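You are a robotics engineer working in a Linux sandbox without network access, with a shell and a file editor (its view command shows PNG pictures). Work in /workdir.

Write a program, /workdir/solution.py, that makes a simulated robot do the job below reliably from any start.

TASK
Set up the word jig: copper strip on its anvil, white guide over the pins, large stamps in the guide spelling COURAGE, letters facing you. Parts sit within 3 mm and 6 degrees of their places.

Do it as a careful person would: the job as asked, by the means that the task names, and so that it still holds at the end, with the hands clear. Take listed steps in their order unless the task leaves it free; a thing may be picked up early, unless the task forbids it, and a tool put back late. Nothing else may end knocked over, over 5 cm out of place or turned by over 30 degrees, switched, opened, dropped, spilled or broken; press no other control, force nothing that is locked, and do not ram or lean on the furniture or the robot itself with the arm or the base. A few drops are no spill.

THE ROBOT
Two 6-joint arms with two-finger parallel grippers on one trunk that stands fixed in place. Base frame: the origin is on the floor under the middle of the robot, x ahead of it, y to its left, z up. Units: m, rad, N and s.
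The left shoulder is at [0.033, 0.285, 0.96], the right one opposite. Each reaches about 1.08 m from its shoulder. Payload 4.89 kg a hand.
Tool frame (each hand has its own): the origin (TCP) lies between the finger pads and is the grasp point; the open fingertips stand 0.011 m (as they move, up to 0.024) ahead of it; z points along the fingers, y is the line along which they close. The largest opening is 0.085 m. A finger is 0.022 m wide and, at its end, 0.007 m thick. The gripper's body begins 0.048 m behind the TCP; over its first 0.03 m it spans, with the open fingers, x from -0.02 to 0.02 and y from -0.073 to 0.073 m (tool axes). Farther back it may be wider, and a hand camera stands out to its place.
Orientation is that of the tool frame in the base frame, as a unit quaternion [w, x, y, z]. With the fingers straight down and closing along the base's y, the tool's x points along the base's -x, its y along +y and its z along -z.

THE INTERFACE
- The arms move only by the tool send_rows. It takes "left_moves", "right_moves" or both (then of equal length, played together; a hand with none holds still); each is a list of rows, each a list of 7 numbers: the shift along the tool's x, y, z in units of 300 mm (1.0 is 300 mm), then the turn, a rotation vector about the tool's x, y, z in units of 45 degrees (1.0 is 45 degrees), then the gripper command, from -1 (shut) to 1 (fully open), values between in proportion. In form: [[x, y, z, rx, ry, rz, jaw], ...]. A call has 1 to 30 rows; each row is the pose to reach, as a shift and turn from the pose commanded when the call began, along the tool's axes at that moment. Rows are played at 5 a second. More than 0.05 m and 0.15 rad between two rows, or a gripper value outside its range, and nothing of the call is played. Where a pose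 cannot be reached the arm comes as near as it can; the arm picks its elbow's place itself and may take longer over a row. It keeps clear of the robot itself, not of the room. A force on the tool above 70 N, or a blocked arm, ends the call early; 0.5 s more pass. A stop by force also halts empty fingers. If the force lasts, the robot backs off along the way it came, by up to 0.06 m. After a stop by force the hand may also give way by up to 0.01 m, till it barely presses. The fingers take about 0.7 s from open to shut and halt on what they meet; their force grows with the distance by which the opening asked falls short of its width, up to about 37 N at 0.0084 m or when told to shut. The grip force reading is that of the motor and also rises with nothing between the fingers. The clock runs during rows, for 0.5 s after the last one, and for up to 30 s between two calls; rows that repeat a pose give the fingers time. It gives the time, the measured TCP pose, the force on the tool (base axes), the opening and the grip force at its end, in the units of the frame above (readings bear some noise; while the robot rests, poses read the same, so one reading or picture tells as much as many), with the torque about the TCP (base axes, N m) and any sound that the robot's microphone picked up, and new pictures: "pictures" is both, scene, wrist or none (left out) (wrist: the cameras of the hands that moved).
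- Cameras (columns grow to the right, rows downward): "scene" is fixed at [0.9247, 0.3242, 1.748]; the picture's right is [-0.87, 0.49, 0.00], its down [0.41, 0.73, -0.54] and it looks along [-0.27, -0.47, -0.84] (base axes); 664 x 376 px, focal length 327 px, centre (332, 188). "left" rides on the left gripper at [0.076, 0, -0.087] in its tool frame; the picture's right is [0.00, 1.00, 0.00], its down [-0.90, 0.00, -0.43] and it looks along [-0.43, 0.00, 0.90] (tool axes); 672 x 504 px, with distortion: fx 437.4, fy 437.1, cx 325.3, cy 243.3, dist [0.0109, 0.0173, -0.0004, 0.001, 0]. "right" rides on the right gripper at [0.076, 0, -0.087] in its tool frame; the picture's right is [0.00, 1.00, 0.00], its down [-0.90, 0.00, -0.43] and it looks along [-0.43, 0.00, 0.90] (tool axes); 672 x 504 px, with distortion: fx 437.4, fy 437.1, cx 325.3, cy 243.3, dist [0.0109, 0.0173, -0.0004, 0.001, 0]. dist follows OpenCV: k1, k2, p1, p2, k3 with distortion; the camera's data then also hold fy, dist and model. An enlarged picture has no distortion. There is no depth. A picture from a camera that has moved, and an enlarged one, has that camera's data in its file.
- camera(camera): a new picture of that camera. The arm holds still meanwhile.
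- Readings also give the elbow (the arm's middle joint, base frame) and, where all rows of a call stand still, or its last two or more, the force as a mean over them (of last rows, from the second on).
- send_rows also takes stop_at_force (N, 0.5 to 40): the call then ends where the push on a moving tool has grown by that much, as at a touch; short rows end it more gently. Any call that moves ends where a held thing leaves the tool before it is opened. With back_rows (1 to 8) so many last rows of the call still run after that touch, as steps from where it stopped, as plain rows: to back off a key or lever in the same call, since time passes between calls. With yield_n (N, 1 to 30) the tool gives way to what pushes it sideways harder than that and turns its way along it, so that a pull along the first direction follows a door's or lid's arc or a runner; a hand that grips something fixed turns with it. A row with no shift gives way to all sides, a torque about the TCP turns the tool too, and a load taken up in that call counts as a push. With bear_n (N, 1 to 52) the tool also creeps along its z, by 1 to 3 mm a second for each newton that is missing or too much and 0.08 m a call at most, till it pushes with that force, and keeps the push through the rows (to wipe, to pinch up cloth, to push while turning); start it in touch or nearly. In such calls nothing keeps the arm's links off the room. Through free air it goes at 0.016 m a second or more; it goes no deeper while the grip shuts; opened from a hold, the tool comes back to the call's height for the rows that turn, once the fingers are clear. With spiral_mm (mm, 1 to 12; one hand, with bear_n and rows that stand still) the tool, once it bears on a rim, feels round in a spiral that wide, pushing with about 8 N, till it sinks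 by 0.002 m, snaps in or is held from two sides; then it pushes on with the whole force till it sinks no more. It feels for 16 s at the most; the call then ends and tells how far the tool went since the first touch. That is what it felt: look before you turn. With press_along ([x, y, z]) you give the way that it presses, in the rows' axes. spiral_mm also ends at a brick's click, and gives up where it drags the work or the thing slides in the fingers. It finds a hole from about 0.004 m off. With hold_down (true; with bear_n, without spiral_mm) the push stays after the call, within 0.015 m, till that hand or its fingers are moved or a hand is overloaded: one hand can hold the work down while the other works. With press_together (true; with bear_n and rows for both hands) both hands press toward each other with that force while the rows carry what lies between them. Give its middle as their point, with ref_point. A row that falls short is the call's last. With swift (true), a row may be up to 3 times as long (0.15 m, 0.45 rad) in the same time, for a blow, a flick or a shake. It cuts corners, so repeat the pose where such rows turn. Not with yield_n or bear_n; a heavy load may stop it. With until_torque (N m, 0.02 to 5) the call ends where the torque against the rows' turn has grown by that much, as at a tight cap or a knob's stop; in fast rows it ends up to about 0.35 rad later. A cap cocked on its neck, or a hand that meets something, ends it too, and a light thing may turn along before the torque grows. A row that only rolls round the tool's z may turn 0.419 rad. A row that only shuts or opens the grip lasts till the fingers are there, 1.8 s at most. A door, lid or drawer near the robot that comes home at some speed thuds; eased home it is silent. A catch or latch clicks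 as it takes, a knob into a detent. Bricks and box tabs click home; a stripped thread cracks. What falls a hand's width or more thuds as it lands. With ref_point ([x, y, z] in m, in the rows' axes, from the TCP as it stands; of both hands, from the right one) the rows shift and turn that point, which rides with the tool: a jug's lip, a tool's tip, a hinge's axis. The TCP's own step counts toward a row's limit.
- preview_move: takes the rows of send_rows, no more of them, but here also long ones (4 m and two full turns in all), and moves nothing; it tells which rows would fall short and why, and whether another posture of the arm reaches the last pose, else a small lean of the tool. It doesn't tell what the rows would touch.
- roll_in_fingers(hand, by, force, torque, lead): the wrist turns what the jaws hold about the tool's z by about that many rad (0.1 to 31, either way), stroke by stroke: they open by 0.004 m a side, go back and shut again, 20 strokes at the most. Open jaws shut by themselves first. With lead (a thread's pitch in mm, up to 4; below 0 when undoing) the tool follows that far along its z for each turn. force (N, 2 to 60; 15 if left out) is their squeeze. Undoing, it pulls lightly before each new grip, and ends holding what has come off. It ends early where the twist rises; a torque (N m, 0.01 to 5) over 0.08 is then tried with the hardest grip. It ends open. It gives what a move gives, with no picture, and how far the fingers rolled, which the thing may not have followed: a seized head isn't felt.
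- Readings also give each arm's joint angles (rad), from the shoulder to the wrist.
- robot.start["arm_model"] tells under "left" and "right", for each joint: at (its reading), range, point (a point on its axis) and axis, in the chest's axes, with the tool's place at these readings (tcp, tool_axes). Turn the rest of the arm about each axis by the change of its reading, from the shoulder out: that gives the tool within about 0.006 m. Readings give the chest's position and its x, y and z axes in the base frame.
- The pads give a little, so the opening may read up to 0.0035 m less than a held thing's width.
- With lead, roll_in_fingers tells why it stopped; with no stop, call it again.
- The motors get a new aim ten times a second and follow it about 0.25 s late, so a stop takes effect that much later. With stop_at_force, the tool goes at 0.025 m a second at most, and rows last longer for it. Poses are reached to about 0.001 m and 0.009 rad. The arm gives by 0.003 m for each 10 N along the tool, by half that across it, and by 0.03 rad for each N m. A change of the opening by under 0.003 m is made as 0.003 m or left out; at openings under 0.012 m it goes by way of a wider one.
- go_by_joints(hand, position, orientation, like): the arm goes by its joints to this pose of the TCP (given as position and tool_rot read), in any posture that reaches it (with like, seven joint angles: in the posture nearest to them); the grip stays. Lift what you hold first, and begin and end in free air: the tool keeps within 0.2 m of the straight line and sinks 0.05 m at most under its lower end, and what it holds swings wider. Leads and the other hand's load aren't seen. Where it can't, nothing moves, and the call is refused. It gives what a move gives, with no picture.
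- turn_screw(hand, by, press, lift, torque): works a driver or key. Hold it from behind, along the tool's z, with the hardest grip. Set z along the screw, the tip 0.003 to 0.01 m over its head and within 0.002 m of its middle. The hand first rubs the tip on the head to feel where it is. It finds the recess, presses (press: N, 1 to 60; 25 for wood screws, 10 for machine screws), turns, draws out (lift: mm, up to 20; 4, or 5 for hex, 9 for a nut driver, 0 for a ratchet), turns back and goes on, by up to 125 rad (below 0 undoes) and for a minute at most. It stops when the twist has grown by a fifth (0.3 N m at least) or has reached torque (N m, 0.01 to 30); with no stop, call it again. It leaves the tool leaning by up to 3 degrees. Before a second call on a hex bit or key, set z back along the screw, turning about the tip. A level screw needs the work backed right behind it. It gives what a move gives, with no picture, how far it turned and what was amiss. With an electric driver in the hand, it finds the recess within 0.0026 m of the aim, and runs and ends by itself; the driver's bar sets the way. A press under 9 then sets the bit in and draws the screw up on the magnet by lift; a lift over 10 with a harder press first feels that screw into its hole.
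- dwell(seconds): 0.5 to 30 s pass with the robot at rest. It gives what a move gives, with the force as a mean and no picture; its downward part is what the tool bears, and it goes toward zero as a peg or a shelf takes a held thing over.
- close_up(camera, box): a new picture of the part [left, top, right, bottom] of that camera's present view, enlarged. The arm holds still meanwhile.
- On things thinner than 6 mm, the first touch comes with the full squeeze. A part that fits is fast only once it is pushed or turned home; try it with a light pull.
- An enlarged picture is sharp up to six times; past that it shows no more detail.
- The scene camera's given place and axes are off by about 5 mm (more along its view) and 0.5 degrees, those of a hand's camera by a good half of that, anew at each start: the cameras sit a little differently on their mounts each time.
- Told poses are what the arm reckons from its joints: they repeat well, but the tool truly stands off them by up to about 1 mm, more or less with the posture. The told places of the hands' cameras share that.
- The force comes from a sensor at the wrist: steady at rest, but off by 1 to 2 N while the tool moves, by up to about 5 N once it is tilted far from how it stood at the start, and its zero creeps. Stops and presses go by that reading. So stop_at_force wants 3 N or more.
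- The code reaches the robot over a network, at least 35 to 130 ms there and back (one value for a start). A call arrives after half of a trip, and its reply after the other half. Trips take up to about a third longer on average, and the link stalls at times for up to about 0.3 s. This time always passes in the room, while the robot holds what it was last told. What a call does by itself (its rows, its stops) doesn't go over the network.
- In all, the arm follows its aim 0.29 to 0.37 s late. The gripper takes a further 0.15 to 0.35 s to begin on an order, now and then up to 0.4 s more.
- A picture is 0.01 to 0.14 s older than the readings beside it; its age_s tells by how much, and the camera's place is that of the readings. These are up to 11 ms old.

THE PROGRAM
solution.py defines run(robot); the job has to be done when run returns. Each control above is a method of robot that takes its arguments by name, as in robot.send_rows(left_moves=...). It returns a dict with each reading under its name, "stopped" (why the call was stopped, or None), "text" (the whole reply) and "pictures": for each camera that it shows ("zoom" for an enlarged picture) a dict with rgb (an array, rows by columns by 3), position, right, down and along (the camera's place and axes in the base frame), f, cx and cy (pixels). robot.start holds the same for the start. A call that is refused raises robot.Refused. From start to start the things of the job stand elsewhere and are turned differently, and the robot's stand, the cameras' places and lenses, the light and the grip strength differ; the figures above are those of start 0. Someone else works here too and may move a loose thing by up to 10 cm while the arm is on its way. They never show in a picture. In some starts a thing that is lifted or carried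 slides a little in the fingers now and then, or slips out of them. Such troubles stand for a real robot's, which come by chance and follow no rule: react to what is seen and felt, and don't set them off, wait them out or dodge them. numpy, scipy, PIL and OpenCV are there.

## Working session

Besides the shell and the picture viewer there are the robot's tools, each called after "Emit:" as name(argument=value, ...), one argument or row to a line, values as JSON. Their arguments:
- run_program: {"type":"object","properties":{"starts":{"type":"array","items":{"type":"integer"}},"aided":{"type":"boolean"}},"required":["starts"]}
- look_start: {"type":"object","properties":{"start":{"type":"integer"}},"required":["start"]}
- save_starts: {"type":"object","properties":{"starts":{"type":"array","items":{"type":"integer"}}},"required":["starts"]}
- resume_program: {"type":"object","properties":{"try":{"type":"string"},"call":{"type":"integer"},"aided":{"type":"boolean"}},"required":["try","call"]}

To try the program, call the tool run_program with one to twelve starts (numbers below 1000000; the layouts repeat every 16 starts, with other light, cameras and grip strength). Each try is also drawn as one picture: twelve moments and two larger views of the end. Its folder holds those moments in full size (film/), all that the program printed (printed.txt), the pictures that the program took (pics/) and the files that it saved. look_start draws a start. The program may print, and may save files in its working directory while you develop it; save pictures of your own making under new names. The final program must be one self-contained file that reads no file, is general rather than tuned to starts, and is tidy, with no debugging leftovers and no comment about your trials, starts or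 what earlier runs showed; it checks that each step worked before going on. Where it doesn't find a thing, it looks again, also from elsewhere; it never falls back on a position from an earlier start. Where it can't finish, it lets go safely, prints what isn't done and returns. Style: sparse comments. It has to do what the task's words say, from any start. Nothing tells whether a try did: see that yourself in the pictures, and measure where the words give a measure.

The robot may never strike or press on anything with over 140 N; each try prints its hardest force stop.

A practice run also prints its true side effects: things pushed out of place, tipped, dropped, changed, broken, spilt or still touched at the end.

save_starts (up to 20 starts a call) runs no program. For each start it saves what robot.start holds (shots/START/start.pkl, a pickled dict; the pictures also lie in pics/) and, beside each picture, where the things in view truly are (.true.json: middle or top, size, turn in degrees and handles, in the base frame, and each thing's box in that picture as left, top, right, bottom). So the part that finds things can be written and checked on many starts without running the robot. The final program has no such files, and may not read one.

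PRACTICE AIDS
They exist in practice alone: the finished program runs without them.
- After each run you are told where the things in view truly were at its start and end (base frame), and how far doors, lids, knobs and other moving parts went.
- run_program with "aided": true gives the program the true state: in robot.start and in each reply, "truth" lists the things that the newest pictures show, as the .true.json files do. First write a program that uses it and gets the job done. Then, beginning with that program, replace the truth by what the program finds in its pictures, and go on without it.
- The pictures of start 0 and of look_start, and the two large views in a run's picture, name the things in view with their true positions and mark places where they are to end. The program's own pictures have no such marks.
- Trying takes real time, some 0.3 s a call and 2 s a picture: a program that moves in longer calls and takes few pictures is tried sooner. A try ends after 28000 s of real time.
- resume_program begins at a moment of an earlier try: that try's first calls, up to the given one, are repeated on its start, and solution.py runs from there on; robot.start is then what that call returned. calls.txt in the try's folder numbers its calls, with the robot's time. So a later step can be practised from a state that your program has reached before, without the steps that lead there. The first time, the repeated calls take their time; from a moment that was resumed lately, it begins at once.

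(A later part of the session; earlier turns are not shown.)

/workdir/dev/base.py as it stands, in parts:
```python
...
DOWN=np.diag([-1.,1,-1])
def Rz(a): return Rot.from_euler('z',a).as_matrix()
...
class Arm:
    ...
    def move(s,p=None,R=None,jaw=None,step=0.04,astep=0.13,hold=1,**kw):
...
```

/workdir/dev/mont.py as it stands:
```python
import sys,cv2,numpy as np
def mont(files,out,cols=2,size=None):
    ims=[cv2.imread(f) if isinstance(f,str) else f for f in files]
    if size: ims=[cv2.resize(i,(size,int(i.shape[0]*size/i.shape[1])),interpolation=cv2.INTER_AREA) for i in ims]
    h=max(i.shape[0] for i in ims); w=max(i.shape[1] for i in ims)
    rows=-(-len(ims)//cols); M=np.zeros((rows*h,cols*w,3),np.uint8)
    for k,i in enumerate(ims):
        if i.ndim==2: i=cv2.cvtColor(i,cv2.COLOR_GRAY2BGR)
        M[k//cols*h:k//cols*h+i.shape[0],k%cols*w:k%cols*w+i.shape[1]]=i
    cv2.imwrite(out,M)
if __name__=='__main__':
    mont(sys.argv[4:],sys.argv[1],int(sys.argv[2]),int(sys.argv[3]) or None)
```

Emit:
run_program(
  starts=[1,3,6,7,9,10,11,12,13,14,15,24],
  aided=true,
)

```text
start 1: the program ran to its end; ended at 208 s after 130 calls; force stops 0; side effects: none; picture: runs/006_start1/film.png
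truly, at the start (base frame, m): copper strip middle [0.79, -0.158, 0.822], turned -90.0 degrees; stamp guide middle [0.895, 0.05, 0.821], turned -90.0 degrees; large letter stamp middle [0.88, 0.274, 0.846], turned -90.0 degrees; large letter stamp middle [0.88, -0.142, 0.846], turned -90.0 degrees; large letter stamp middle [0.88, -0.206, 0.846], turned -90.0 degrees; large letter stamp middle [0.88, -0.174, 0.846], turned -90.0 degrees; large letter stamp middle [0.88, 0.306, 0.846], turned -90.0 degrees; large letter stamp middle [0.88, 0.21, 0.846], turned -90.0 degrees; large letter stamp middle [0.88, 0.242, 0.846], turned -90.0 degrees; spare letter stamp middle [0.88, -0.11, 0.846], turned -90.0 degrees; word jig middle [0.795, 0.05, 0.842], turned -90.0 degrees; brass key tag middle [0.995, 0.45, 0.801], turned -85.0 degrees; finished cuff bracelet middle [1.002, 0.35, 0.803], turned -10.0 degrees; blue work board middle [0.835, 0.05, 0.815], turned -90.0 degrees
truly, at the end (base frame, m): stamp guide middle [0.795, 0.05, 0.857], turned -90.0 degrees; large letter stamp middle [0.795, 0.068, 0.876], turned -90.0 degrees; large letter stamp middle [0.795, 0.05, 0.876], turned -90.0 degrees; large letter stamp middle [0.795, 0.032, 0.876], turned -90.0 degrees; large letter stamp middle [0.795, 0.014, 0.876], turned -90.0 degrees; large letter stamp middle [0.795, -0.004, 0.876], turned -90.0 degrees; word jig middle [0.795, 0.05, 0.842], turned -90.0 degrees; blue work board middle [0.835, 0.05, 0.815], turned -90.0 degrees; spare letter stamp middle [0.88, -0.11, 0.846], turned -90.0 degrees; small letter stamp middle [1.02, 0.121, 0.803], turned -82.0 degrees; notebook page middle [1.066, -0.018, 0.811], its own corners [[0.965, 0.057, 0.811], [0.962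, -0.089, 0.811], [1.167, -0.093, 0.811], [1.169, 0.053, 0.811]], 100% lying open; heart stamp middle [1.045, 0.093, 0.803], turned -87.0 degrees; silverware drawer middle [0.905, 0.05, 0.674], slid to 0.0 (shut 0.0, open 0.33); small letter stamp middle [1.015, 0.153, 0.803], turned -96.0 degrees; spiral notebook middle [1.069, -0.015, 0.807], turned 89.0 degrees; silver blank length middle [1.115, 0.22, 0.801], turned to 0.0 degrees (shut 0.0, open 75.0)
truly, parts that move: silverware drawer slides from 0 (shut) to 330 (open) mm: 0 at the start, 0 to 0 on the way, 0 at the end; silver blank length turns from 0 (shut) to 75 (open) degrees: 0 at the start, 0 to 0 on the way, 0 at the end

start 3: the program ran to its end; ended at 217 s after 130 calls; force stops 0; side effects: none; picture: runs/006_start3/film.png
truly, at the start (base frame, m): copper strip middle [0.79, -0.258, 0.822], turned -90.0 degrees; stamp guide middle [0.895, -0.05, 0.821], turned -90.0 degrees; large letter stamp middle [0.88, 0.174, 0.846], turned -90.0 degrees; large letter stamp middle [0.88, -0.242, 0.846], turned -90.0 degrees; large letter stamp middle [0.88, -0.306, 0.846], turned -90.0 degrees; large letter stamp middle [0.88, -0.274, 0.846], turned -90.0 degrees; large letter stamp middle [0.88, 0.206, 0.846], turned -90.0 degrees; large letter stamp middle [0.88, 0.11, 0.846], turned -90.0 degrees; large letter stamp middle [0.88, 0.142, 0.846], turned -90.0 degrees; word jig middle [0.795, -0.05, 0.842], turned -90.0 degrees
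truly, at the end (base frame, m): stamp guide middle [0.795, -0.05, 0.857], turned -90.0 degrees; large letter stamp middle [0.795, 0.004, 0.876], turned -90.0 degrees; large letter stamp middle [0.795, -0.014, 0.876], turned -90.0 degrees; large letter stamp middle [0.795, -0.032, 0.876], turned -90.0 degrees; large letter stamp middle [0.795, -0.05, 0.876], turned -90.0 degrees; large letter stamp middle [0.795, -0.068, 0.876], turned -90.0 degrees; large letter stamp middle [0.795, -0.086, 0.876], turned -90.0 degrees; large letter stamp middle [0.795, -0.105, 0.876], turned -90.0 degrees; word jig middle [0.795, -0.05, 0.842], turned -90.0 degrees; blue work board middle [0.835, -0.05, 0.815], turned -90.0 degrees; spare letter stamp middle [0.88, -0.21, 0.846], turned -90.0 degrees; small letter stamp middle [1.02, 0.021, 0.803], turned -82.0 degrees; notebook page middle [1.066, -0.118, 0.811], its own corners [[0.964, -0.043, 0.811], [0.962, -0.189, 0.811], [1.167, -0.193, 0.811], [1.169, -0.047, 0.811]], 100% lying open; heart stamp middle [1.045, -0.007, 0.803], turned -87.0 degrees; silverware drawer middle [0.905, -0.05, 0.674], slid to 0.0 (shut 0.0, open 0.33); small letter stamp middle [1.015, 0.053, 0.803], turned -96.0 degrees
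truly, parts that move: silverware drawer slides from 0 (shut) to 330 (open) mm: 0 at the start, 0 to 0 on the way, 0 at the end; silver blank length turns from 0 (shut) to 75 (open) degrees: 0 at the start, 0 to 0 on the way, 0 at the end; silver blank length turns from 0 (shut) to 75 (open) degrees: 0 at the start, 0 to 0 on the way, 0 at the end; silver blank length turns from 0 (shut) to 75 (open) degrees: 0 at the start, 0 to 0 on the way, 0 at the end; silver blank length turns from 0 (shut) to 75 (open) degrees: 0 at the start, 0 to 0 on the way, 0 at the end
!! C hover [ 0.4 -0.8 -1.3] -90.0 1 0.01 64.0
!! O hover [ 0.   0.7 -0.3] -90.0 1 0.01 91.9
!! U hover [-0.3 -0.6 -0.8] -90.0 1 0.01 115.0
!! A hover [-0.8  0.2  0.6] -90.0 1 0.01 165.2

start 6: the program ran to its end; ended at 215 s after 130 calls; force stops 0; side effects: none; picture: runs/006_start6/film.png
truly, at the start (base frame, m): copper strip middle [0.74, -0.208, 0.822], turned -90.0 degrees; stamp guide middle [0.845, 0.0, 0.821], turned -90.0 degrees; large letter stamp middle [0.83, 0.224, 0.846], turned -90.0 degrees; large letter stamp middle [0.83, -0.192, 0.846], turned -90.0 degrees; large letter stamp middle [0.83, -0.256, 0.846], turned -90.0 degrees; large letter stamp middle [0.83, -0.224, 0.846], turned -90.0 degrees; large letter stamp middle [0.83, 0.256, 0.846], turned -90.0 degrees; large letter stamp middle [0.83, 0.16, 0.846], turned -90.0 degrees; large letter stamp middle [0.83, 0.192, 0.846], turned -90.0 degrees; spare letter stamp middle [0.83, -0.16, 0.846], turned -90.0 degrees; word jig middle [0.745, 0.0, 0.842], turned -90.0 degrees
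truly, at the end (base frame, m): stamp guide middle [0.745, -0.001, 0.857], turned -90.0 degrees; large letter stamp middle [0.745, 0.053, 0.876], turned -90.0 degrees; large letter stamp middle [0.745, 0.035, 0.876], turned -90.0 degrees; large letter stamp middle [0.745, 0.017, 0.876], turned -90.0 degrees; large letter stamp middle [0.745, -0.001, 0.876], turned -90.0 degrees; large letter stamp middle [0.745, -0.019, 0.876], turned -90.0 degrees; large letter stamp middle [0.745, -0.036, 0.876], turned -90.0 degrees; large letter stamp middle [0.745, -0.054, 0.876], turned -90.0 degrees; word jig middle [0.745, 0.0, 0.842], turned -90.0 degrees; blue work board middle [0.785, 0.0, 0.815], turned -90.0 degrees; spare letter stamp middle [0.83, -0.16, 0.846], turned -90.0 degrees; small letter stamp middle [0.97, 0.071, 0.803], turned -82.0 degrees; notebook page middle [1.016, -0.068, 0.811], its own corners [[0.914, 0.007, 0.811], [0.912, -0.139, 0.811], [1.117, -0.143, 0.811], [1.119, 0.003, 0.811]], 100% lying open; silverware drawer middle [0.855, 0.0, 0.674], slid to 0.0 (shut 0.0, open 0.33); heart stamp middle [0.995, 0.043, 0.803], turned -87.0 degrees; spiral notebook middle [1.019, -0.065, 0.807], turned 89.0 degrees
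truly, parts that move: silverware drawer slides from 0 (shut) to 330 (open) mm: 0 at the start, 0 to 0 on the way, 0 at the end; silver blank length turns from 0 (shut) to 75 (open) degrees: 0 at the start, 0 to 0 on the way, 0 at the end
!! O hover [-0.7 -1.5 -0.5] -90.0 1 0.01 90.3
!! U hover [-0.2 -0.1 -0.6] -90.0 1 0.01 113.0
!! R hover [-0.3 -1.4 -1.3] -90.0 1 0.01 135.7
!! A hover [ 0.  -1.  -2.5] -90.0 1 0.01 163.7

start 7: the program ran to its end; ended at 211 s after 130 calls; force stops 0; side effects: none; picture: runs/006_start7/film.png
truly, at the start (base frame, m): copper strip middle [0.79, -0.108, 0.822], turned -90.0 degrees; stamp guide middle [0.895, 0.1, 0.821], turned -90.0 degrees; large letter stamp middle [0.88, 0.324, 0.846], turned -90.0 degrees; large letter stamp middle [0.88, -0.092, 0.846], turned -90.0 degrees; large letter stamp middle [0.88, -0.156, 0.846], turned -90.0 degrees; large letter stamp middle [0.88, -0.124, 0.846], turned -90.0 degrees; large letter stamp middle [0.88, 0.356, 0.846], turned -90.0 degrees; large letter stamp middle [0.88, 0.26, 0.846], turned -90.0 degrees; large letter stamp middle [0.88, 0.292, 0.846], turned -90.0 degrees; spare letter stamp middle [0.88, -0.06, 0.846], turned -90.0 degrees; word jig middle [0.795, 0.1, 0.842], turned -90.0 degrees
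truly, at the end (base frame, m): stamp guide middle [0.795, 0.1, 0.857], turned -90.0 degrees; large letter stamp middle [0.795, 0.118, 0.876], turned -90.0 degrees; large letter stamp middle [0.795, 0.1, 0.876], turned -90.0 degrees; large letter stamp middle [0.795, 0.082, 0.876], turned -90.0 degrees; large letter stamp middle [0.796, 0.064, 0.876], turned -90.0 degrees; large letter stamp middle [0.795, 0.046, 0.876], turned -91.0 degrees; word jig middle [0.795, 0.1, 0.842], turned -90.0 degrees; blue work board middle [0.835, 0.1, 0.815], turned -90.0 degrees; spare letter stamp middle [0.88, -0.06, 0.846], turned -90.0 degrees; small letter stamp middle [1.02, 0.171, 0.803], turned -82.0 degrees; notebook page middle [1.066, 0.032, 0.811], its own corners [[0.964, 0.107, 0.811], [0.962, -0.039, 0.811], [1.167, -0.042, 0.811], [1.169, 0.104, 0.811]], 100% lying open; heart stamp middle [1.045, 0.143, 0.803], turned -87.0 degrees; silverware drawer middle [0.905, 0.1, 0.674], slid to 0.0 (shut 0.0, open 0.33); small letter stamp middle [1.015, 0.203, 0.803], turned -96.0 degrees; spiral notebook middle [1.069, 0.036, 0.807], turned 89.0 degrees; silver blank length middle [1.115, 0.271, 0.801], turned to 0.0 degrees (shut 0.0, open 75.0)
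truly, parts that move: silverware drawer slides from 0 (shut) to 330 (open) mm: 0 at the start, 0 to 0 on the way, 0 at the end; silver blank length turns from 0 (shut) to 75 (open) degrees: 0 at the start, 0 to 0 on the way, 0 at the end
!! C hover [ 0.3 -0.7 -1. ] -90.0 1 0.01 61.2
!! O hover [-0.2 -0.5 -0.4] -90.0 1 0.01 88.6
!! G hover [ 0.5  0.4 -1. ] -90.0 1 0.01 181.8

start 9: the program ran to its end; ended at 38 s after 24 calls; force stops 0; side effects: word guide is still touched; picture: runs/006_start9/film.png
truly, at the start (base frame, m): copper strip middle [0.69, -0.258, 0.822], turned -90.0 degrees; stamp guide middle [0.795, -0.05, 0.821], turned -90.0 degrees; large letter stamp middle [0.78, 0.174, 0.846], turned -90.0 degrees; large letter stamp middle [0.78, -0.242, 0.846], turned -90.0 degrees; large letter stamp middle [0.78, -0.306, 0.846], turned -90.0 degrees; large letter stamp middle [0.78, -0.274, 0.846], turned -90.0 degrees; large letter stamp middle [0.78, 0.206, 0.846], turned -90.0 degrees; large letter stamp middle [0.78, 0.11, 0.846], turned -90.0 degrees; large letter stamp middle [0.78, 0.142, 0.846], turned -90.0 degrees; spare letter stamp middle [0.78, -0.21, 0.846], turned -90.0 degrees; word jig middle [0.695, -0.05, 0.842], turned -90.0 degrees; brass key tag middle [0.895, 0.35, 0.801], turned -85.0 degrees; blue work board middle [0.735, -0.05, 0.815], turned -90.0 degrees; finished cuff bracelet middle [0.902, 0.25, 0.803], turned -10.0 degrees; stock drawer middle [0.805, 0.415, 0.674], slid to 0.0 (shut 0.0, open 0.33)
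truly, at the end (base frame, m): stamp guide middle [0.695, -0.051, 0.857], turned -90.0 degrees; large letter stamp middle [0.78, 0.174, 0.846], turned -90.0 degrees; large letter stamp middle [0.78, -0.242, 0.846], turned -90.0 degrees; large letter stamp middle [0.78, -0.306, 0.846], turned -90.0 degrees; large letter stamp middle [0.78, -0.274, 0.846], turned -90.0 degrees; large letter stamp middle [0.78, 0.206, 0.846], turned -90.0 degrees; large letter stamp middle [0.78, 0.11, 0.846], turned -90.0 degrees; large letter stamp middle [0.78, 0.142, 0.846], turned -90.0 degrees; word jig middle [0.695, -0.05, 0.842], turned -90.0 degrees; blue work board middle [0.735, -0.05, 0.815], turned -90.0 degrees; spare letter stamp middle [0.78, -0.21, 0.846], turned -90.0 degrees; silverware drawer middle [0.805, -0.05, 0.674], slid to 0.0 (shut 0.0, open 0.33); small letter stamp middle [0.92, 0.021, 0.803], turned -82.0 degrees; small letter stamp middle [0.915, 0.053, 0.803], turned -96.0 degrees; heart stamp middle [0.945, -0.007, 0.803], turned -87.0 degrees; notebook page middle [0.966, -0.118, 0.811], its own corners [[0.864, -0.043, 0.811], [0.862, -0.189, 0.811], [1.067, -0.193, 0.811], [1.069, -0.047, 0.811]], 100% lying open
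truly, parts that move: stock drawer slides from 0 (shut) to 330 (open) mm: 0 at the start, 0 to 0 on the way, 0 at the end; silverware drawer slides from 0 (shut) to 330 (open) mm: 0 at the start, 0 to 0 on the way, 0 at the end
!! guide hover [ 1.  0. -5.] -90.0 0 0.03 34.5
guide stuck

start 10: the program ran to its end; ended at 204 s after 124 calls; force stops 0; side effects: none; picture: runs/006_start10/film.png
truly, at the start (base frame, m): copper strip middle [0.74, -0.108, 0.822], turned -90.0 degrees; stamp guide middle [0.845, 0.1, 0.821], turned -90.0 degrees; large letter stamp middle [0.83, 0.324, 0.846], turned -90.0 degrees; large letter stamp middle [0.83, -0.092, 0.846], turned -90.0 degrees; large letter stamp middle [0.83, -0.156, 0.846], turned -90.0 degrees; large letter stamp middle [0.83, -0.124, 0.846], turned -90.0 degrees; large letter stamp middle [0.83, 0.356, 0.846], turned -90.0 degrees; large letter stamp middle [0.83, 0.26, 0.846], turned -90.0 degrees; large letter stamp middle [0.83, 0.292, 0.846], turned -90.0 degrees; word jig middle [0.745, 0.1, 0.842], turned -90.0 degrees; spare letter stamp middle [0.83, -0.06, 0.846], turned -90.0 degrees; blue work board middle [0.785, 0.1, 0.815], turned -90.0 degrees; finished cuff bracelet middle [0.952, 0.401, 0.803], turned -10.0 degrees
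truly, at the end (base frame, m): stamp guide middle [0.745, 0.1, 0.857], turned -90.0 degrees; large letter stamp middle [0.745, 0.154, 0.876], turned -90.0 degrees; large letter stamp middle [0.745, 0.136, 0.876], turned -90.0 degrees; large letter stamp middle [0.83, -0.156, 0.846], turned -90.0 degrees; large letter stamp middle [0.745, 0.1, 0.876], turned -90.0 degrees; large letter stamp middle [0.745, 0.082, 0.876], turned -90.0 degrees; large letter stamp middle [0.745, 0.065, 0.876], turned -90.0 degrees; large letter stamp middle [0.83, 0.292, 0.846], turned -90.0 degrees; word jig middle [0.745, 0.1, 0.842], turned -90.0 degrees; blue work board middle [0.785, 0.1, 0.815], turned -90.0 degrees; spare letter stamp middle [0.83, -0.06, 0.846], turned -90.0 degrees; small letter stamp middle [0.97, 0.171, 0.803], turned -82.0 degrees; notebook page middle [1.016, 0.032, 0.811], its own corners [[0.914, 0.107, 0.811], [0.912, -0.039, 0.811], [1.117, -0.042, 0.811], [1.119, 0.104, 0.811]], 100% lying open; heart stamp middle [0.995, 0.143, 0.803], turned -87.0 degrees; spiral notebook middle [1.019, 0.036, 0.807], turned 89.0 degrees; small letter stamp middle [0.965, 0.203, 0.803], turned -96.0 degrees
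truly, parts that move: silverware drawer slides from 0 (shut) to 330 (open) mm: 0 at the start, 0 to 0 on the way, 0 at the end; silver blank length turns from 0 (shut) to 75 (open) degrees: 0 at the start, 0 to 0 on the way, 0 at the end
!! strip hover [ 0.  0. -3.] -90.0 5 0.0127 17.9
!! O hover [-0.1  0.1  0.4] -90.0 1 0.0099 92.9
   STOP lift U stopped in row 6 (right hand): the held thing left the tool; the commanded pose is now the measured one
!! U hover [ -0.2  18.6 -35.5] -90.0 0 0.0 115.6
!! A hover [ 0.7 -0.2  0.1] -90.0 1 0.0099 159.5
   STOP carry1 E stopped in row 3 (left hand): the held thing left the tool; the commanded pose is now the measured one
!! E hover [ -0.4  19.4 -35.1] -90.0 0 0.0 204.1

start 11: the program ran to its end; ended at 217 s after 127 calls; force stops 0; side effects: none; picture: runs/006_start11/film.png
truly, at the start (base frame, m): copper strip middle [0.79, -0.108, 0.822], turned -90.0 degrees; stamp guide middle [0.895, 0.1, 0.821], turned -90.0 degrees; large letter stamp middle [0.88, 0.324, 0.846], turned -90.0 degrees; large letter stamp middle [0.88, -0.092, 0.846], turned -90.0 degrees; large letter stamp middle [0.88, -0.156, 0.846], turned -90.0 degrees; large letter stamp middle [0.88, -0.124, 0.846], turned -90.0 degrees; large letter stamp middle [0.88, 0.356, 0.846], turned -90.0 degrees; large letter stamp middle [0.88, 0.26, 0.846], turned -90.0 degrees; large letter stamp middle [0.88, 0.292, 0.846], turned -90.0 degrees
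truly, at the end (base frame, m): stamp guide middle [0.795, 0.1, 0.857], turned -90.0 degrees; large letter stamp middle [0.883, 0.185, 0.814], turned -179.0 degrees; large letter stamp middle [0.795, 0.118, 0.876], turned -90.0 degrees; large letter stamp middle [0.795, 0.1, 0.876], turned -90.0 degrees; large letter stamp middle [0.795, 0.082, 0.876], turned -90.0 degrees; large letter stamp middle [0.795, 0.064, 0.876], turned -90.0 degrees; large letter stamp middle [0.795, 0.045, 0.876], turned -90.0 degrees; word jig middle [0.795, 0.1, 0.842], turned -90.0 degrees; blue work board middle [0.835, 0.1, 0.815], turned -90.0 degrees; spare letter stamp middle [0.88, -0.06, 0.846], turned -90.0 degrees; small letter stamp middle [1.02, 0.171, 0.803], turned -82.0 degrees; notebook page middle [1.066, 0.032, 0.811], its own corners [[0.965, 0.107, 0.811], [0.962, -0.039, 0.811], [1.167, -0.043, 0.811], [1.169, 0.103, 0.811]], 100% lying open; silverware drawer middle [0.905, 0.1, 0.674], slid to 0.0 (shut 0.0, open 0.33); heart stamp middle [1.045, 0.143, 0.803], turned -87.0 degrees; small letter stamp middle [1.015, 0.203, 0.803], turned -96.0 degrees; spiral notebook middle [1.069, 0.035, 0.807], turned 89.0 degrees
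truly, parts that move: silverware drawer slides from 0 (shut) to 330 (open) mm: 0 at the start, 0 to 0 on the way, 0 at the end; silver blank length turns from 0 (shut) to 75 (open) degrees: 0 at the start, 0 to 0 on the way, 0 at the end
   STOP carry2 C stopped in row 6 (left hand): the held thing left the tool; the commanded pose is now the measured one
!! C hover [ 88.3  31.1 -97.7] -179.0 90 0.0 65.3
!! O hover [ 0.7 -0.5 -0.7] -90.0 1 0.0099 88.2
!! A hover [0.8 1.1 0.1] -90.0 1 0.0099 163.1
!! G hover [-0.3  0.3 -0.9] -90.0 1 0.0099 186.0

start 12: the program ran to its end; ended at 42 s after 25 calls; force stops 0; side effects: none; picture: runs/006_start12/film.png
truly, at the start (base frame, m): copper strip middle [0.69, -0.158, 0.822], turned -90.0 degrees; stamp guide middle [0.795, 0.05, 0.821], turned -90.0 degrees; large letter stamp middle [0.78, 0.274, 0.846], turned -90.0 degrees; large letter stamp middle [0.78, -0.142, 0.846], turned -90.0 degrees; large letter stamp middle [0.78, -0.206, 0.846], turned -90.0 degrees; large letter stamp middle [0.78, -0.174, 0.846], turned -90.0 degrees; large letter stamp middle [0.78, 0.306, 0.846], turned -90.0 degrees; large letter stamp middle [0.78, 0.21, 0.846], turned -90.0 degrees; large letter stamp middle [0.78, 0.242, 0.846], turned -90.0 degrees; spare letter stamp middle [0.78, -0.11, 0.846], turned -90.0 degrees; word jig middle [0.695, 0.05, 0.842], turned -90.0 degrees; blue work board middle [0.735, 0.05, 0.815], turned -90.0 degrees; finished cuff bracelet middle [0.902, 0.35, 0.803], turned -10.0 degrees; small letter stamp middle [0.915, 0.153, 0.803], turned -96.0 degrees
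truly, at the end (base frame, m): copper strip middle [0.695, 0.051, 0.838], turned -90.0 degrees; stamp guide middle [0.796, 0.05, 0.821], turned -90.0 degrees; large letter stamp middle [0.78, 0.274, 0.846], turned -90.0 degrees; large letter stamp middle [0.78, -0.142, 0.846], turned -90.0 degrees; large letter stamp middle [0.78, -0.206, 0.846], turned -90.0 degrees; large letter stamp middle [0.78, -0.174, 0.846], turned -90.0 degrees; large letter stamp middle [0.78, 0.306, 0.846], turned -90.0 degrees; large letter stamp middle [0.78, 0.21, 0.846], turned -90.0 degrees; large letter stamp middle [0.78, 0.242, 0.846], turned -90.0 degrees; word jig middle [0.695, 0.05, 0.842], turned -90.0 degrees; blue work board middle [0.735, 0.05, 0.815], turned -90.0 degrees; spare letter stamp middle [0.78, -0.11, 0.846], turned -90.0 degrees; small letter stamp middle [0.92, 0.121, 0.803], turned -82.0 degrees; silverware drawer middle [0.805, 0.05, 0.674], slid to 0.0 (shut 0.0, open 0.33); small letter stamp middle [0.915, 0.153, 0.803], turned -96.0 degrees; heart stamp middle [0.945, 0.093, 0.803], turned -87.0 degrees
truly, parts that move: silverware drawer slides from 0 (shut) to 330 (open) mm: 0 at the start, 0 to 0 on the way, 0 at the end
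!! strip hover [0. 0. 1.] -90.0 1 0.0124 17.6
   STOP lift stopped in row 4 (left hand): the held thing left the tool; the commanded pose is now the measured one
!! guide hover [101.   0. -71.] -90.0 0 0.0 41.9

start 13: the program ran to its end; ended at 200 s after 127 calls; force stops 0; side effects: none; picture: runs/006_start13/film.png
truly, at the start (base frame, m): copper strip middle [0.69, -0.258, 0.822], turned -90.0 degrees; stamp guide middle [0.795, -0.05, 0.821], turned -90.0 degrees; large letter stamp middle [0.78, 0.174, 0.846], turned -90.0 degrees; large letter stamp middle [0.78, -0.242, 0.846], turned -90.0 degrees; large letter stamp middle [0.78, -0.306, 0.846], turned -90.0 degrees; large letter stamp middle [0.78, -0.274, 0.846], turned -90.0 degrees; large letter stamp middle [0.78, 0.206, 0.846], turned -90.0 degrees; large letter stamp middle [0.78, 0.11, 0.846], turned -90.0 degrees; large letter stamp middle [0.78, 0.142, 0.846], turned -90.0 degrees; spare letter stamp middle [0.78, -0.21, 0.846], turned -90.0 degrees; word jig middle [0.695, -0.05, 0.842], turned -90.0 degrees; blue work board middle [0.735, -0.05, 0.815], turned -90.0 degrees
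truly, at the end (base frame, m): stamp guide middle [0.695, -0.05, 0.857], turned -90.0 degrees; large letter stamp middle [0.695, -0.032, 0.876], turned -90.0 degrees; large letter stamp middle [0.695, -0.05, 0.876], turned -90.0 degrees; large letter stamp middle [0.745, -0.024, 0.814], turned 0.0 degrees; large letter stamp middle [0.696, -0.086, 0.876], turned -90.0 degrees; large letter stamp middle [0.696, -0.104, 0.876], turned -90.0 degrees; word jig middle [0.695, -0.05, 0.842], turned -90.0 degrees; blue work board middle [0.735, -0.05, 0.815], turned -90.0 degrees; spare letter stamp middle [0.78, -0.21, 0.846], turned -90.0 degrees; small letter stamp middle [0.92, 0.021, 0.803], turned -82.0 degrees; notebook page middle [0.966, -0.118, 0.811], its own corners [[0.864, -0.043, 0.811], [0.862, -0.189, 0.811], [1.067, -0.193, 0.811], [1.069, -0.047, 0.811]], 100% lying open; heart stamp middle [0.945, -0.007, 0.803], turned -87.0 degrees; silverware drawer middle [0.805, -0.05, 0.674], slid to 0.0 (shut 0.0, open 0.33); small letter stamp middle [0.915, 0.053, 0.803], turned -96.0 degrees; spiral notebook middle [0.969, -0.115, 0.807], turned 89.0 degrees; silver blank length middle [1.015, 0.12, 0.801], turned to 0.0 degrees (shut 0.0, open 75.0)
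truly, parts that move: silverware drawer slides from 0 (shut) to 330 (open) mm: 0 at the start, 0 to 0 on the way, 0 at the end; silver blank length turns from 0 (shut) to 75 (open) degrees: 0 at the start, 0 to 0 on the way, 0 at the end; silver blank length turns from 0 (shut) to 75 (open) degrees: 0 at the start, 0 to 0 on the way, 0 at the end; silver blank length turns from 0 (shut) to 75 (open) degrees: 0 at the start, 0 to 0 on the way, 0 at the end
!! strip hover [0. 0. 0.] -90.0 1 0.0124 17.4
!! C hover [ 0.4 -0.9  0.1] -90.0 1 0.0099 60.8
!! R hover [-0.1 -1.7  0.5] -90.0 1 0.0099 130.6
   STOP carry2 A stopped in row 8 (left hand): the held thing left the tool; the commanded pose is now the measured one
!! A hover [  0.5  17.4 -35.5] -90.0 0 0.0 156.8
!! G hover [ 0.4 -0.1  0.2] -90.0 1 0.0099 170.8

start 14: the program ran to its end; ended at 225 s after 130 calls; force stops 0; side effects: none; picture: runs/006_start14/film.png
truly, at the start (base frame, m): copper strip middle [0.74, -0.108, 0.822], turned -90.0 degrees; stamp guide middle [0.845, 0.1, 0.821], turned -90.0 degrees; large letter stamp middle [0.83, 0.324, 0.846], turned -90.0 degrees; large letter stamp middle [0.83, -0.092, 0.846], turned -90.0 degrees; large letter stamp middle [0.83, -0.156, 0.846], turned -90.0 degrees; large letter stamp middle [0.83, -0.124, 0.846], turned -90.0 degrees; large letter stamp middle [0.83, 0.356, 0.846], turned -90.0 degrees; large letter stamp middle [0.83, 0.26, 0.846], turned -90.0 degrees; large letter stamp middle [0.83, 0.292, 0.846], turned -90.0 degrees; spare letter stamp middle [0.83, -0.06, 0.846], turned -90.0 degrees; word jig middle [0.745, 0.1, 0.842], turned -90.0 degrees; finished cuff bracelet middle [0.952, 0.4, 0.803], turned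 -10.0 degrees; brass key tag middle [0.945, 0.5, 0.801], turned -85.0 degrees; blue work board middle [0.785, 0.1, 0.815], turned -90.0 degrees
truly, at the end (base frame, m): stamp guide middle [0.746, 0.1, 0.857], turned -90.0 degrees; large letter stamp middle [0.745, 0.154, 0.876], turned -90.0 degrees; large letter stamp middle [0.745, 0.136, 0.876], turned -90.0 degrees; large letter stamp middle [0.745, 0.118, 0.876], turned -90.0 degrees; large letter stamp middle [0.745, 0.1, 0.876], turned -90.0 degrees; large letter stamp middle [0.745, 0.082, 0.876], turned -90.0 degrees; large letter stamp middle [0.746, 0.064, 0.876], turned -90.0 degrees; large letter stamp middle [0.746, 0.046, 0.876], turned -90.0 degrees; word jig middle [0.745, 0.1, 0.842], turned -90.0 degrees; blue work board middle [0.785, 0.1, 0.815], turned -90.0 degrees; spare letter stamp middle [0.83, -0.06, 0.846], turned -90.0 degrees; small letter stamp middle [0.97, 0.171, 0.803], turned -82.0 degrees; notebook page middle [1.016, 0.032, 0.811], its own corners [[0.915, 0.107, 0.811], [0.912, -0.039, 0.811], [1.117, -0.043, 0.811], [1.119, 0.103, 0.811]], 100% lying open; heart stamp middle [0.995, 0.143, 0.803], turned -87.0 degrees; small letter stamp middle [0.965, 0.203, 0.803], turned -96.0 degrees; spiral notebook middle [1.019, 0.035, 0.807], turned 89.0 degrees
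truly, parts that move: silverware drawer slides from 0 (shut) to 330 (open) mm: 0 at the start, 0 to 0 on the way, 0 at the end; punch lever turns from 0 (shut) to 80 (open) degrees: -0 at the start, -0 to -0 on the way, -0 at the end; silver blank length turns from 0 (shut) to 75 (open) degrees: 0 at the start, 0 to 0 on the way, 0 at the end
!! C hover [-0.3 -0.4  0. ] -90.0 1 0.0099 66.8
!! R hover [-0.5 -1.2  0.5] -90.0 1 0.0099 142.4
!! G hover [ 0.3  1.  -1.3] -91.0 1 0.0099 193.9

start 15: the program ran to its end; ended at 206 s after 130 calls; force stops 0; side effects: none; picture: runs/006_start15/film.png
truly, at the start (base frame, m): copper strip middle [0.74, -0.108, 0.822], turned -90.0 degrees; stamp guide middle [0.845, 0.1, 0.821], turned -90.0 degrees; large letter stamp middle [0.83, 0.324, 0.846], turned -90.0 degrees; large letter stamp middle [0.83, -0.092, 0.846], turned -90.0 degrees; large letter stamp middle [0.83, -0.156, 0.846], turned -90.0 degrees; large letter stamp middle [0.83, -0.124, 0.846], turned -90.0 degrees; large letter stamp middle [0.83, 0.356, 0.846], turned -90.0 degrees; large letter stamp middle [0.83, 0.26, 0.846], turned -90.0 degrees; large letter stamp middle [0.83, 0.292, 0.846], turned -90.0 degrees; word jig middle [0.745, 0.1, 0.842], turned -90.0 degrees; spare letter stamp middle [0.83, -0.06, 0.846], turned -90.0 degrees; blue work board middle [0.785, 0.1, 0.815], turned -90.0 degrees
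truly, at the end (base frame, m): stamp guide middle [0.745, 0.1, 0.857], turned -90.0 degrees; large letter stamp middle [0.745, 0.154, 0.876], turned -90.0 degrees; large letter stamp middle [0.745, 0.136, 0.876], turned -90.0 degrees; large letter stamp middle [0.745, 0.118, 0.876], turned -90.0 degrees; large letter stamp middle [0.745, 0.1, 0.876], turned -90.0 degrees; large letter stamp middle [0.745, 0.083, 0.876], turned -90.0 degrees; large letter stamp middle [0.745, 0.065, 0.876], turned -90.0 degrees; large letter stamp middle [0.745, 0.047, 0.876], turned -90.0 degrees; word jig middle [0.745, 0.1, 0.842], turned -90.0 degrees; blue work board middle [0.785, 0.1, 0.815], turned -90.0 degrees; spare letter stamp middle [0.83, -0.06, 0.846], turned -90.0 degrees; small letter stamp middle [0.97, 0.171, 0.803], turned -82.0 degrees; notebook page middle [1.016, 0.032, 0.811], its own corners [[0.915, 0.107, 0.811], [0.912, -0.039, 0.811], [1.117, -0.043, 0.811], [1.119, 0.103, 0.811]], 100% lying open; heart stamp middle [0.995, 0.143, 0.803], turned -87.0 degrees; silverware drawer middle [0.855, 0.1, 0.674], slid to 0.0 (shut 0.0, open 0.33); small letter stamp middle [0.965, 0.203, 0.803], turned -96.0 degrees
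truly, parts that move: silverware drawer slides from 0 (shut) to 330 (open) mm: 0 at the start, 0 to 0 on the way, 0 at the end; tool drawer slides from 0 (shut) to 330 (open) mm: 0 at the start, 0 to 0 on the way, 0 at the end; silver blank length turns from 0 (shut) to 75 (open) degrees: 0 at the start, 0 to 0 on the way, 0 at the end
!! strip hover [0. 0. 0.] -90.0 1 0.0124 16.5
!! guide hover [ 0.  0. -1.] -90.0 1 0.03 40.0
!! A hover [0.1 0.7 0.3] -90.0 1 0.01 156.2

start 24: the program ran to its end; ended at 216 s after 130 calls; force stops 0; side effects: none; picture: runs/006_start24/film.png
truly, at the start (base frame, m): copper strip middle [0.69, -0.158, 0.822], turned -90.0 degrees; stamp guide middle [0.795, 0.05, 0.821], turned -90.0 degrees; large letter stamp middle [0.78, 0.274, 0.846], turned -90.0 degrees; large letter stamp middle [0.78, -0.142, 0.846], turned -90.0 degrees; large letter stamp middle [0.78, -0.206, 0.846], turned -90.0 degrees; large letter stamp middle [0.78, -0.174, 0.846], turned -90.0 degrees; large letter stamp middle [0.78, 0.306, 0.846], turned -90.0 degrees; large letter stamp middle [0.78, 0.21, 0.846], turned -90.0 degrees; large letter stamp middle [0.78, 0.242, 0.846], turned -90.0 degrees; spare letter stamp middle [0.78, -0.11, 0.846], turned -90.0 degrees; word jig middle [0.695, 0.05, 0.842], turned -90.0 degrees; blue work board middle [0.735, 0.05, 0.815], turned -90.0 degrees
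truly, at the end (base frame, m): stamp guide middle [0.695, 0.05, 0.857], turned -90.0 degrees; large letter stamp middle [0.695, 0.104, 0.876], turned -90.0 degrees; large letter stamp middle [0.695, 0.086, 0.876], turned -90.0 degrees; large letter stamp middle [0.695, 0.068, 0.876], turned -90.0 degrees; large letter stamp middle [0.695, 0.05, 0.876], turned -90.0 degrees; large letter stamp middle [0.695, 0.032, 0.876], turned -90.0 degrees; large letter stamp middle [0.695, 0.014, 0.876], turned -90.0 degrees; large letter stamp middle [0.695, -0.004, 0.876], turned -90.0 degrees; word jig middle [0.695, 0.05, 0.842], turned -90.0 degrees; blue work board middle [0.735, 0.05, 0.815], turned -90.0 degrees; spare letter stamp middle [0.78, -0.11, 0.846], turned -90.0 degrees; small letter stamp middle [0.92, 0.121, 0.803], turned -82.0 degrees; notebook page middle [0.966, -0.018, 0.811], its own corners [[0.865, 0.057, 0.811], [0.862, -0.089, 0.811], [1.067, -0.093, 0.811], [1.069, 0.053, 0.811]], 100% lying open; heart stamp middle [0.945, 0.093, 0.803], turned -87.0 degrees; silverware drawer middle [0.805, 0.05, 0.674], slid to 0.0 (shut 0.0, open 0.33); spiral notebook middle [0.969, -0.015, 0.807], turned 89.0 degrees
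truly, parts that move: silverware drawer slides from 0 (shut) to 330 (open) mm: 0 at the start, 0 to 0 on the way, 0 at the end; punch lever turns from 0 (shut) to 80 (open) degrees: -0 at the start, -0 to -0 on the way, -0 at the end; silver blank length turns from 0 (shut) to 75 (open) degrees: 0 at the start, 0 to 0 on the way, 0 at the end
!! R hover [-0.8 -0.4 -0.5] -90.0 1 0.0099 136.5
!! E hover [ 0.1  0.5 -0.7] -90.0 1 0.0099 208.5
```

```bash
cd /workdir; df -h . | tail -1; du -sh runs; rm -f runs/006_*/out.pkl; cat dev/base.py > solution.py; cat >> solution.py <<'EOF'
def run(robot):
    T=robot.start['truth']
    S=np.array([o for o in T if o['name']=='copper strip'][0]['centre']); J=np.array([S[0]+0.005,S[1]+0.208,0.83])
    out=[]
    A={'right':Arm(robot,'right'),'left':Arm(robot,'left')}
    def z(a,tag,box):
        try: r=robot.close_up(camera=a.side,box=box)
        except robot.Refused as e: print('refused',box,e); return
        p=r['pictures']['zoom']; out.append(dict(tag=tag,side=a.side,pic=p,truth=r['truth'],p=a.p,R=a.R,w=a.w))
        if tag=='test': print(box,r['text'],p['rgb'].shape,p['f'],p['cx'],p['cy'])
    def aim(a,t,R,d):
        p=np.array(t)-d*(R@[-0.43,0,0.903])-R@[0.076,0,-0.086]; a.move(p,R,hold=2)
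    A['left'].move([0.5,0.45,1.1])
    for side,sg in (('right',-1),('left',1)):
        a=A[side]
        aim(a,J+[0.07,sg*0.17,0],DOWN,0.3); z(a,'wide',[0,0,672,504]); z(a,'fingers',[0,250,672,504])
        if side=='right' and robot.start['left_position'][0]==0.5955:
            for b in ([100,100,200,400],[0,0,100,50],[300,200,340,230],[-20,100,300,300],[100.5,100.2,400,400]): z(a,'test',b)
        aim(a,J+[0.05,0,0],Rz(-sg*0.5)@DOWN,0.27); z(a,'mid',[0,0,672,504])
        aim(a,J+[0.085,sg*0.208,0.04],DOWN,0.2); z(a,'rack',[168,100,504,352])
        a.move([0.5,sg*0.45,1.1],DOWN)
    for o in out: o['pic']['rgb']=cv2.imencode('.png',o['pic']['rgb'])[1]
    pickle.dump(out,open('out.pkl','wb'))
EOF
python3 dev/mont.py tmp/a.png 2 0 runs/006_start11/film/11*.png runs/006_start13/film/11*.png
```

```text
/dev/vda        252G  1.9G   80G   3% /
476M	runs
```

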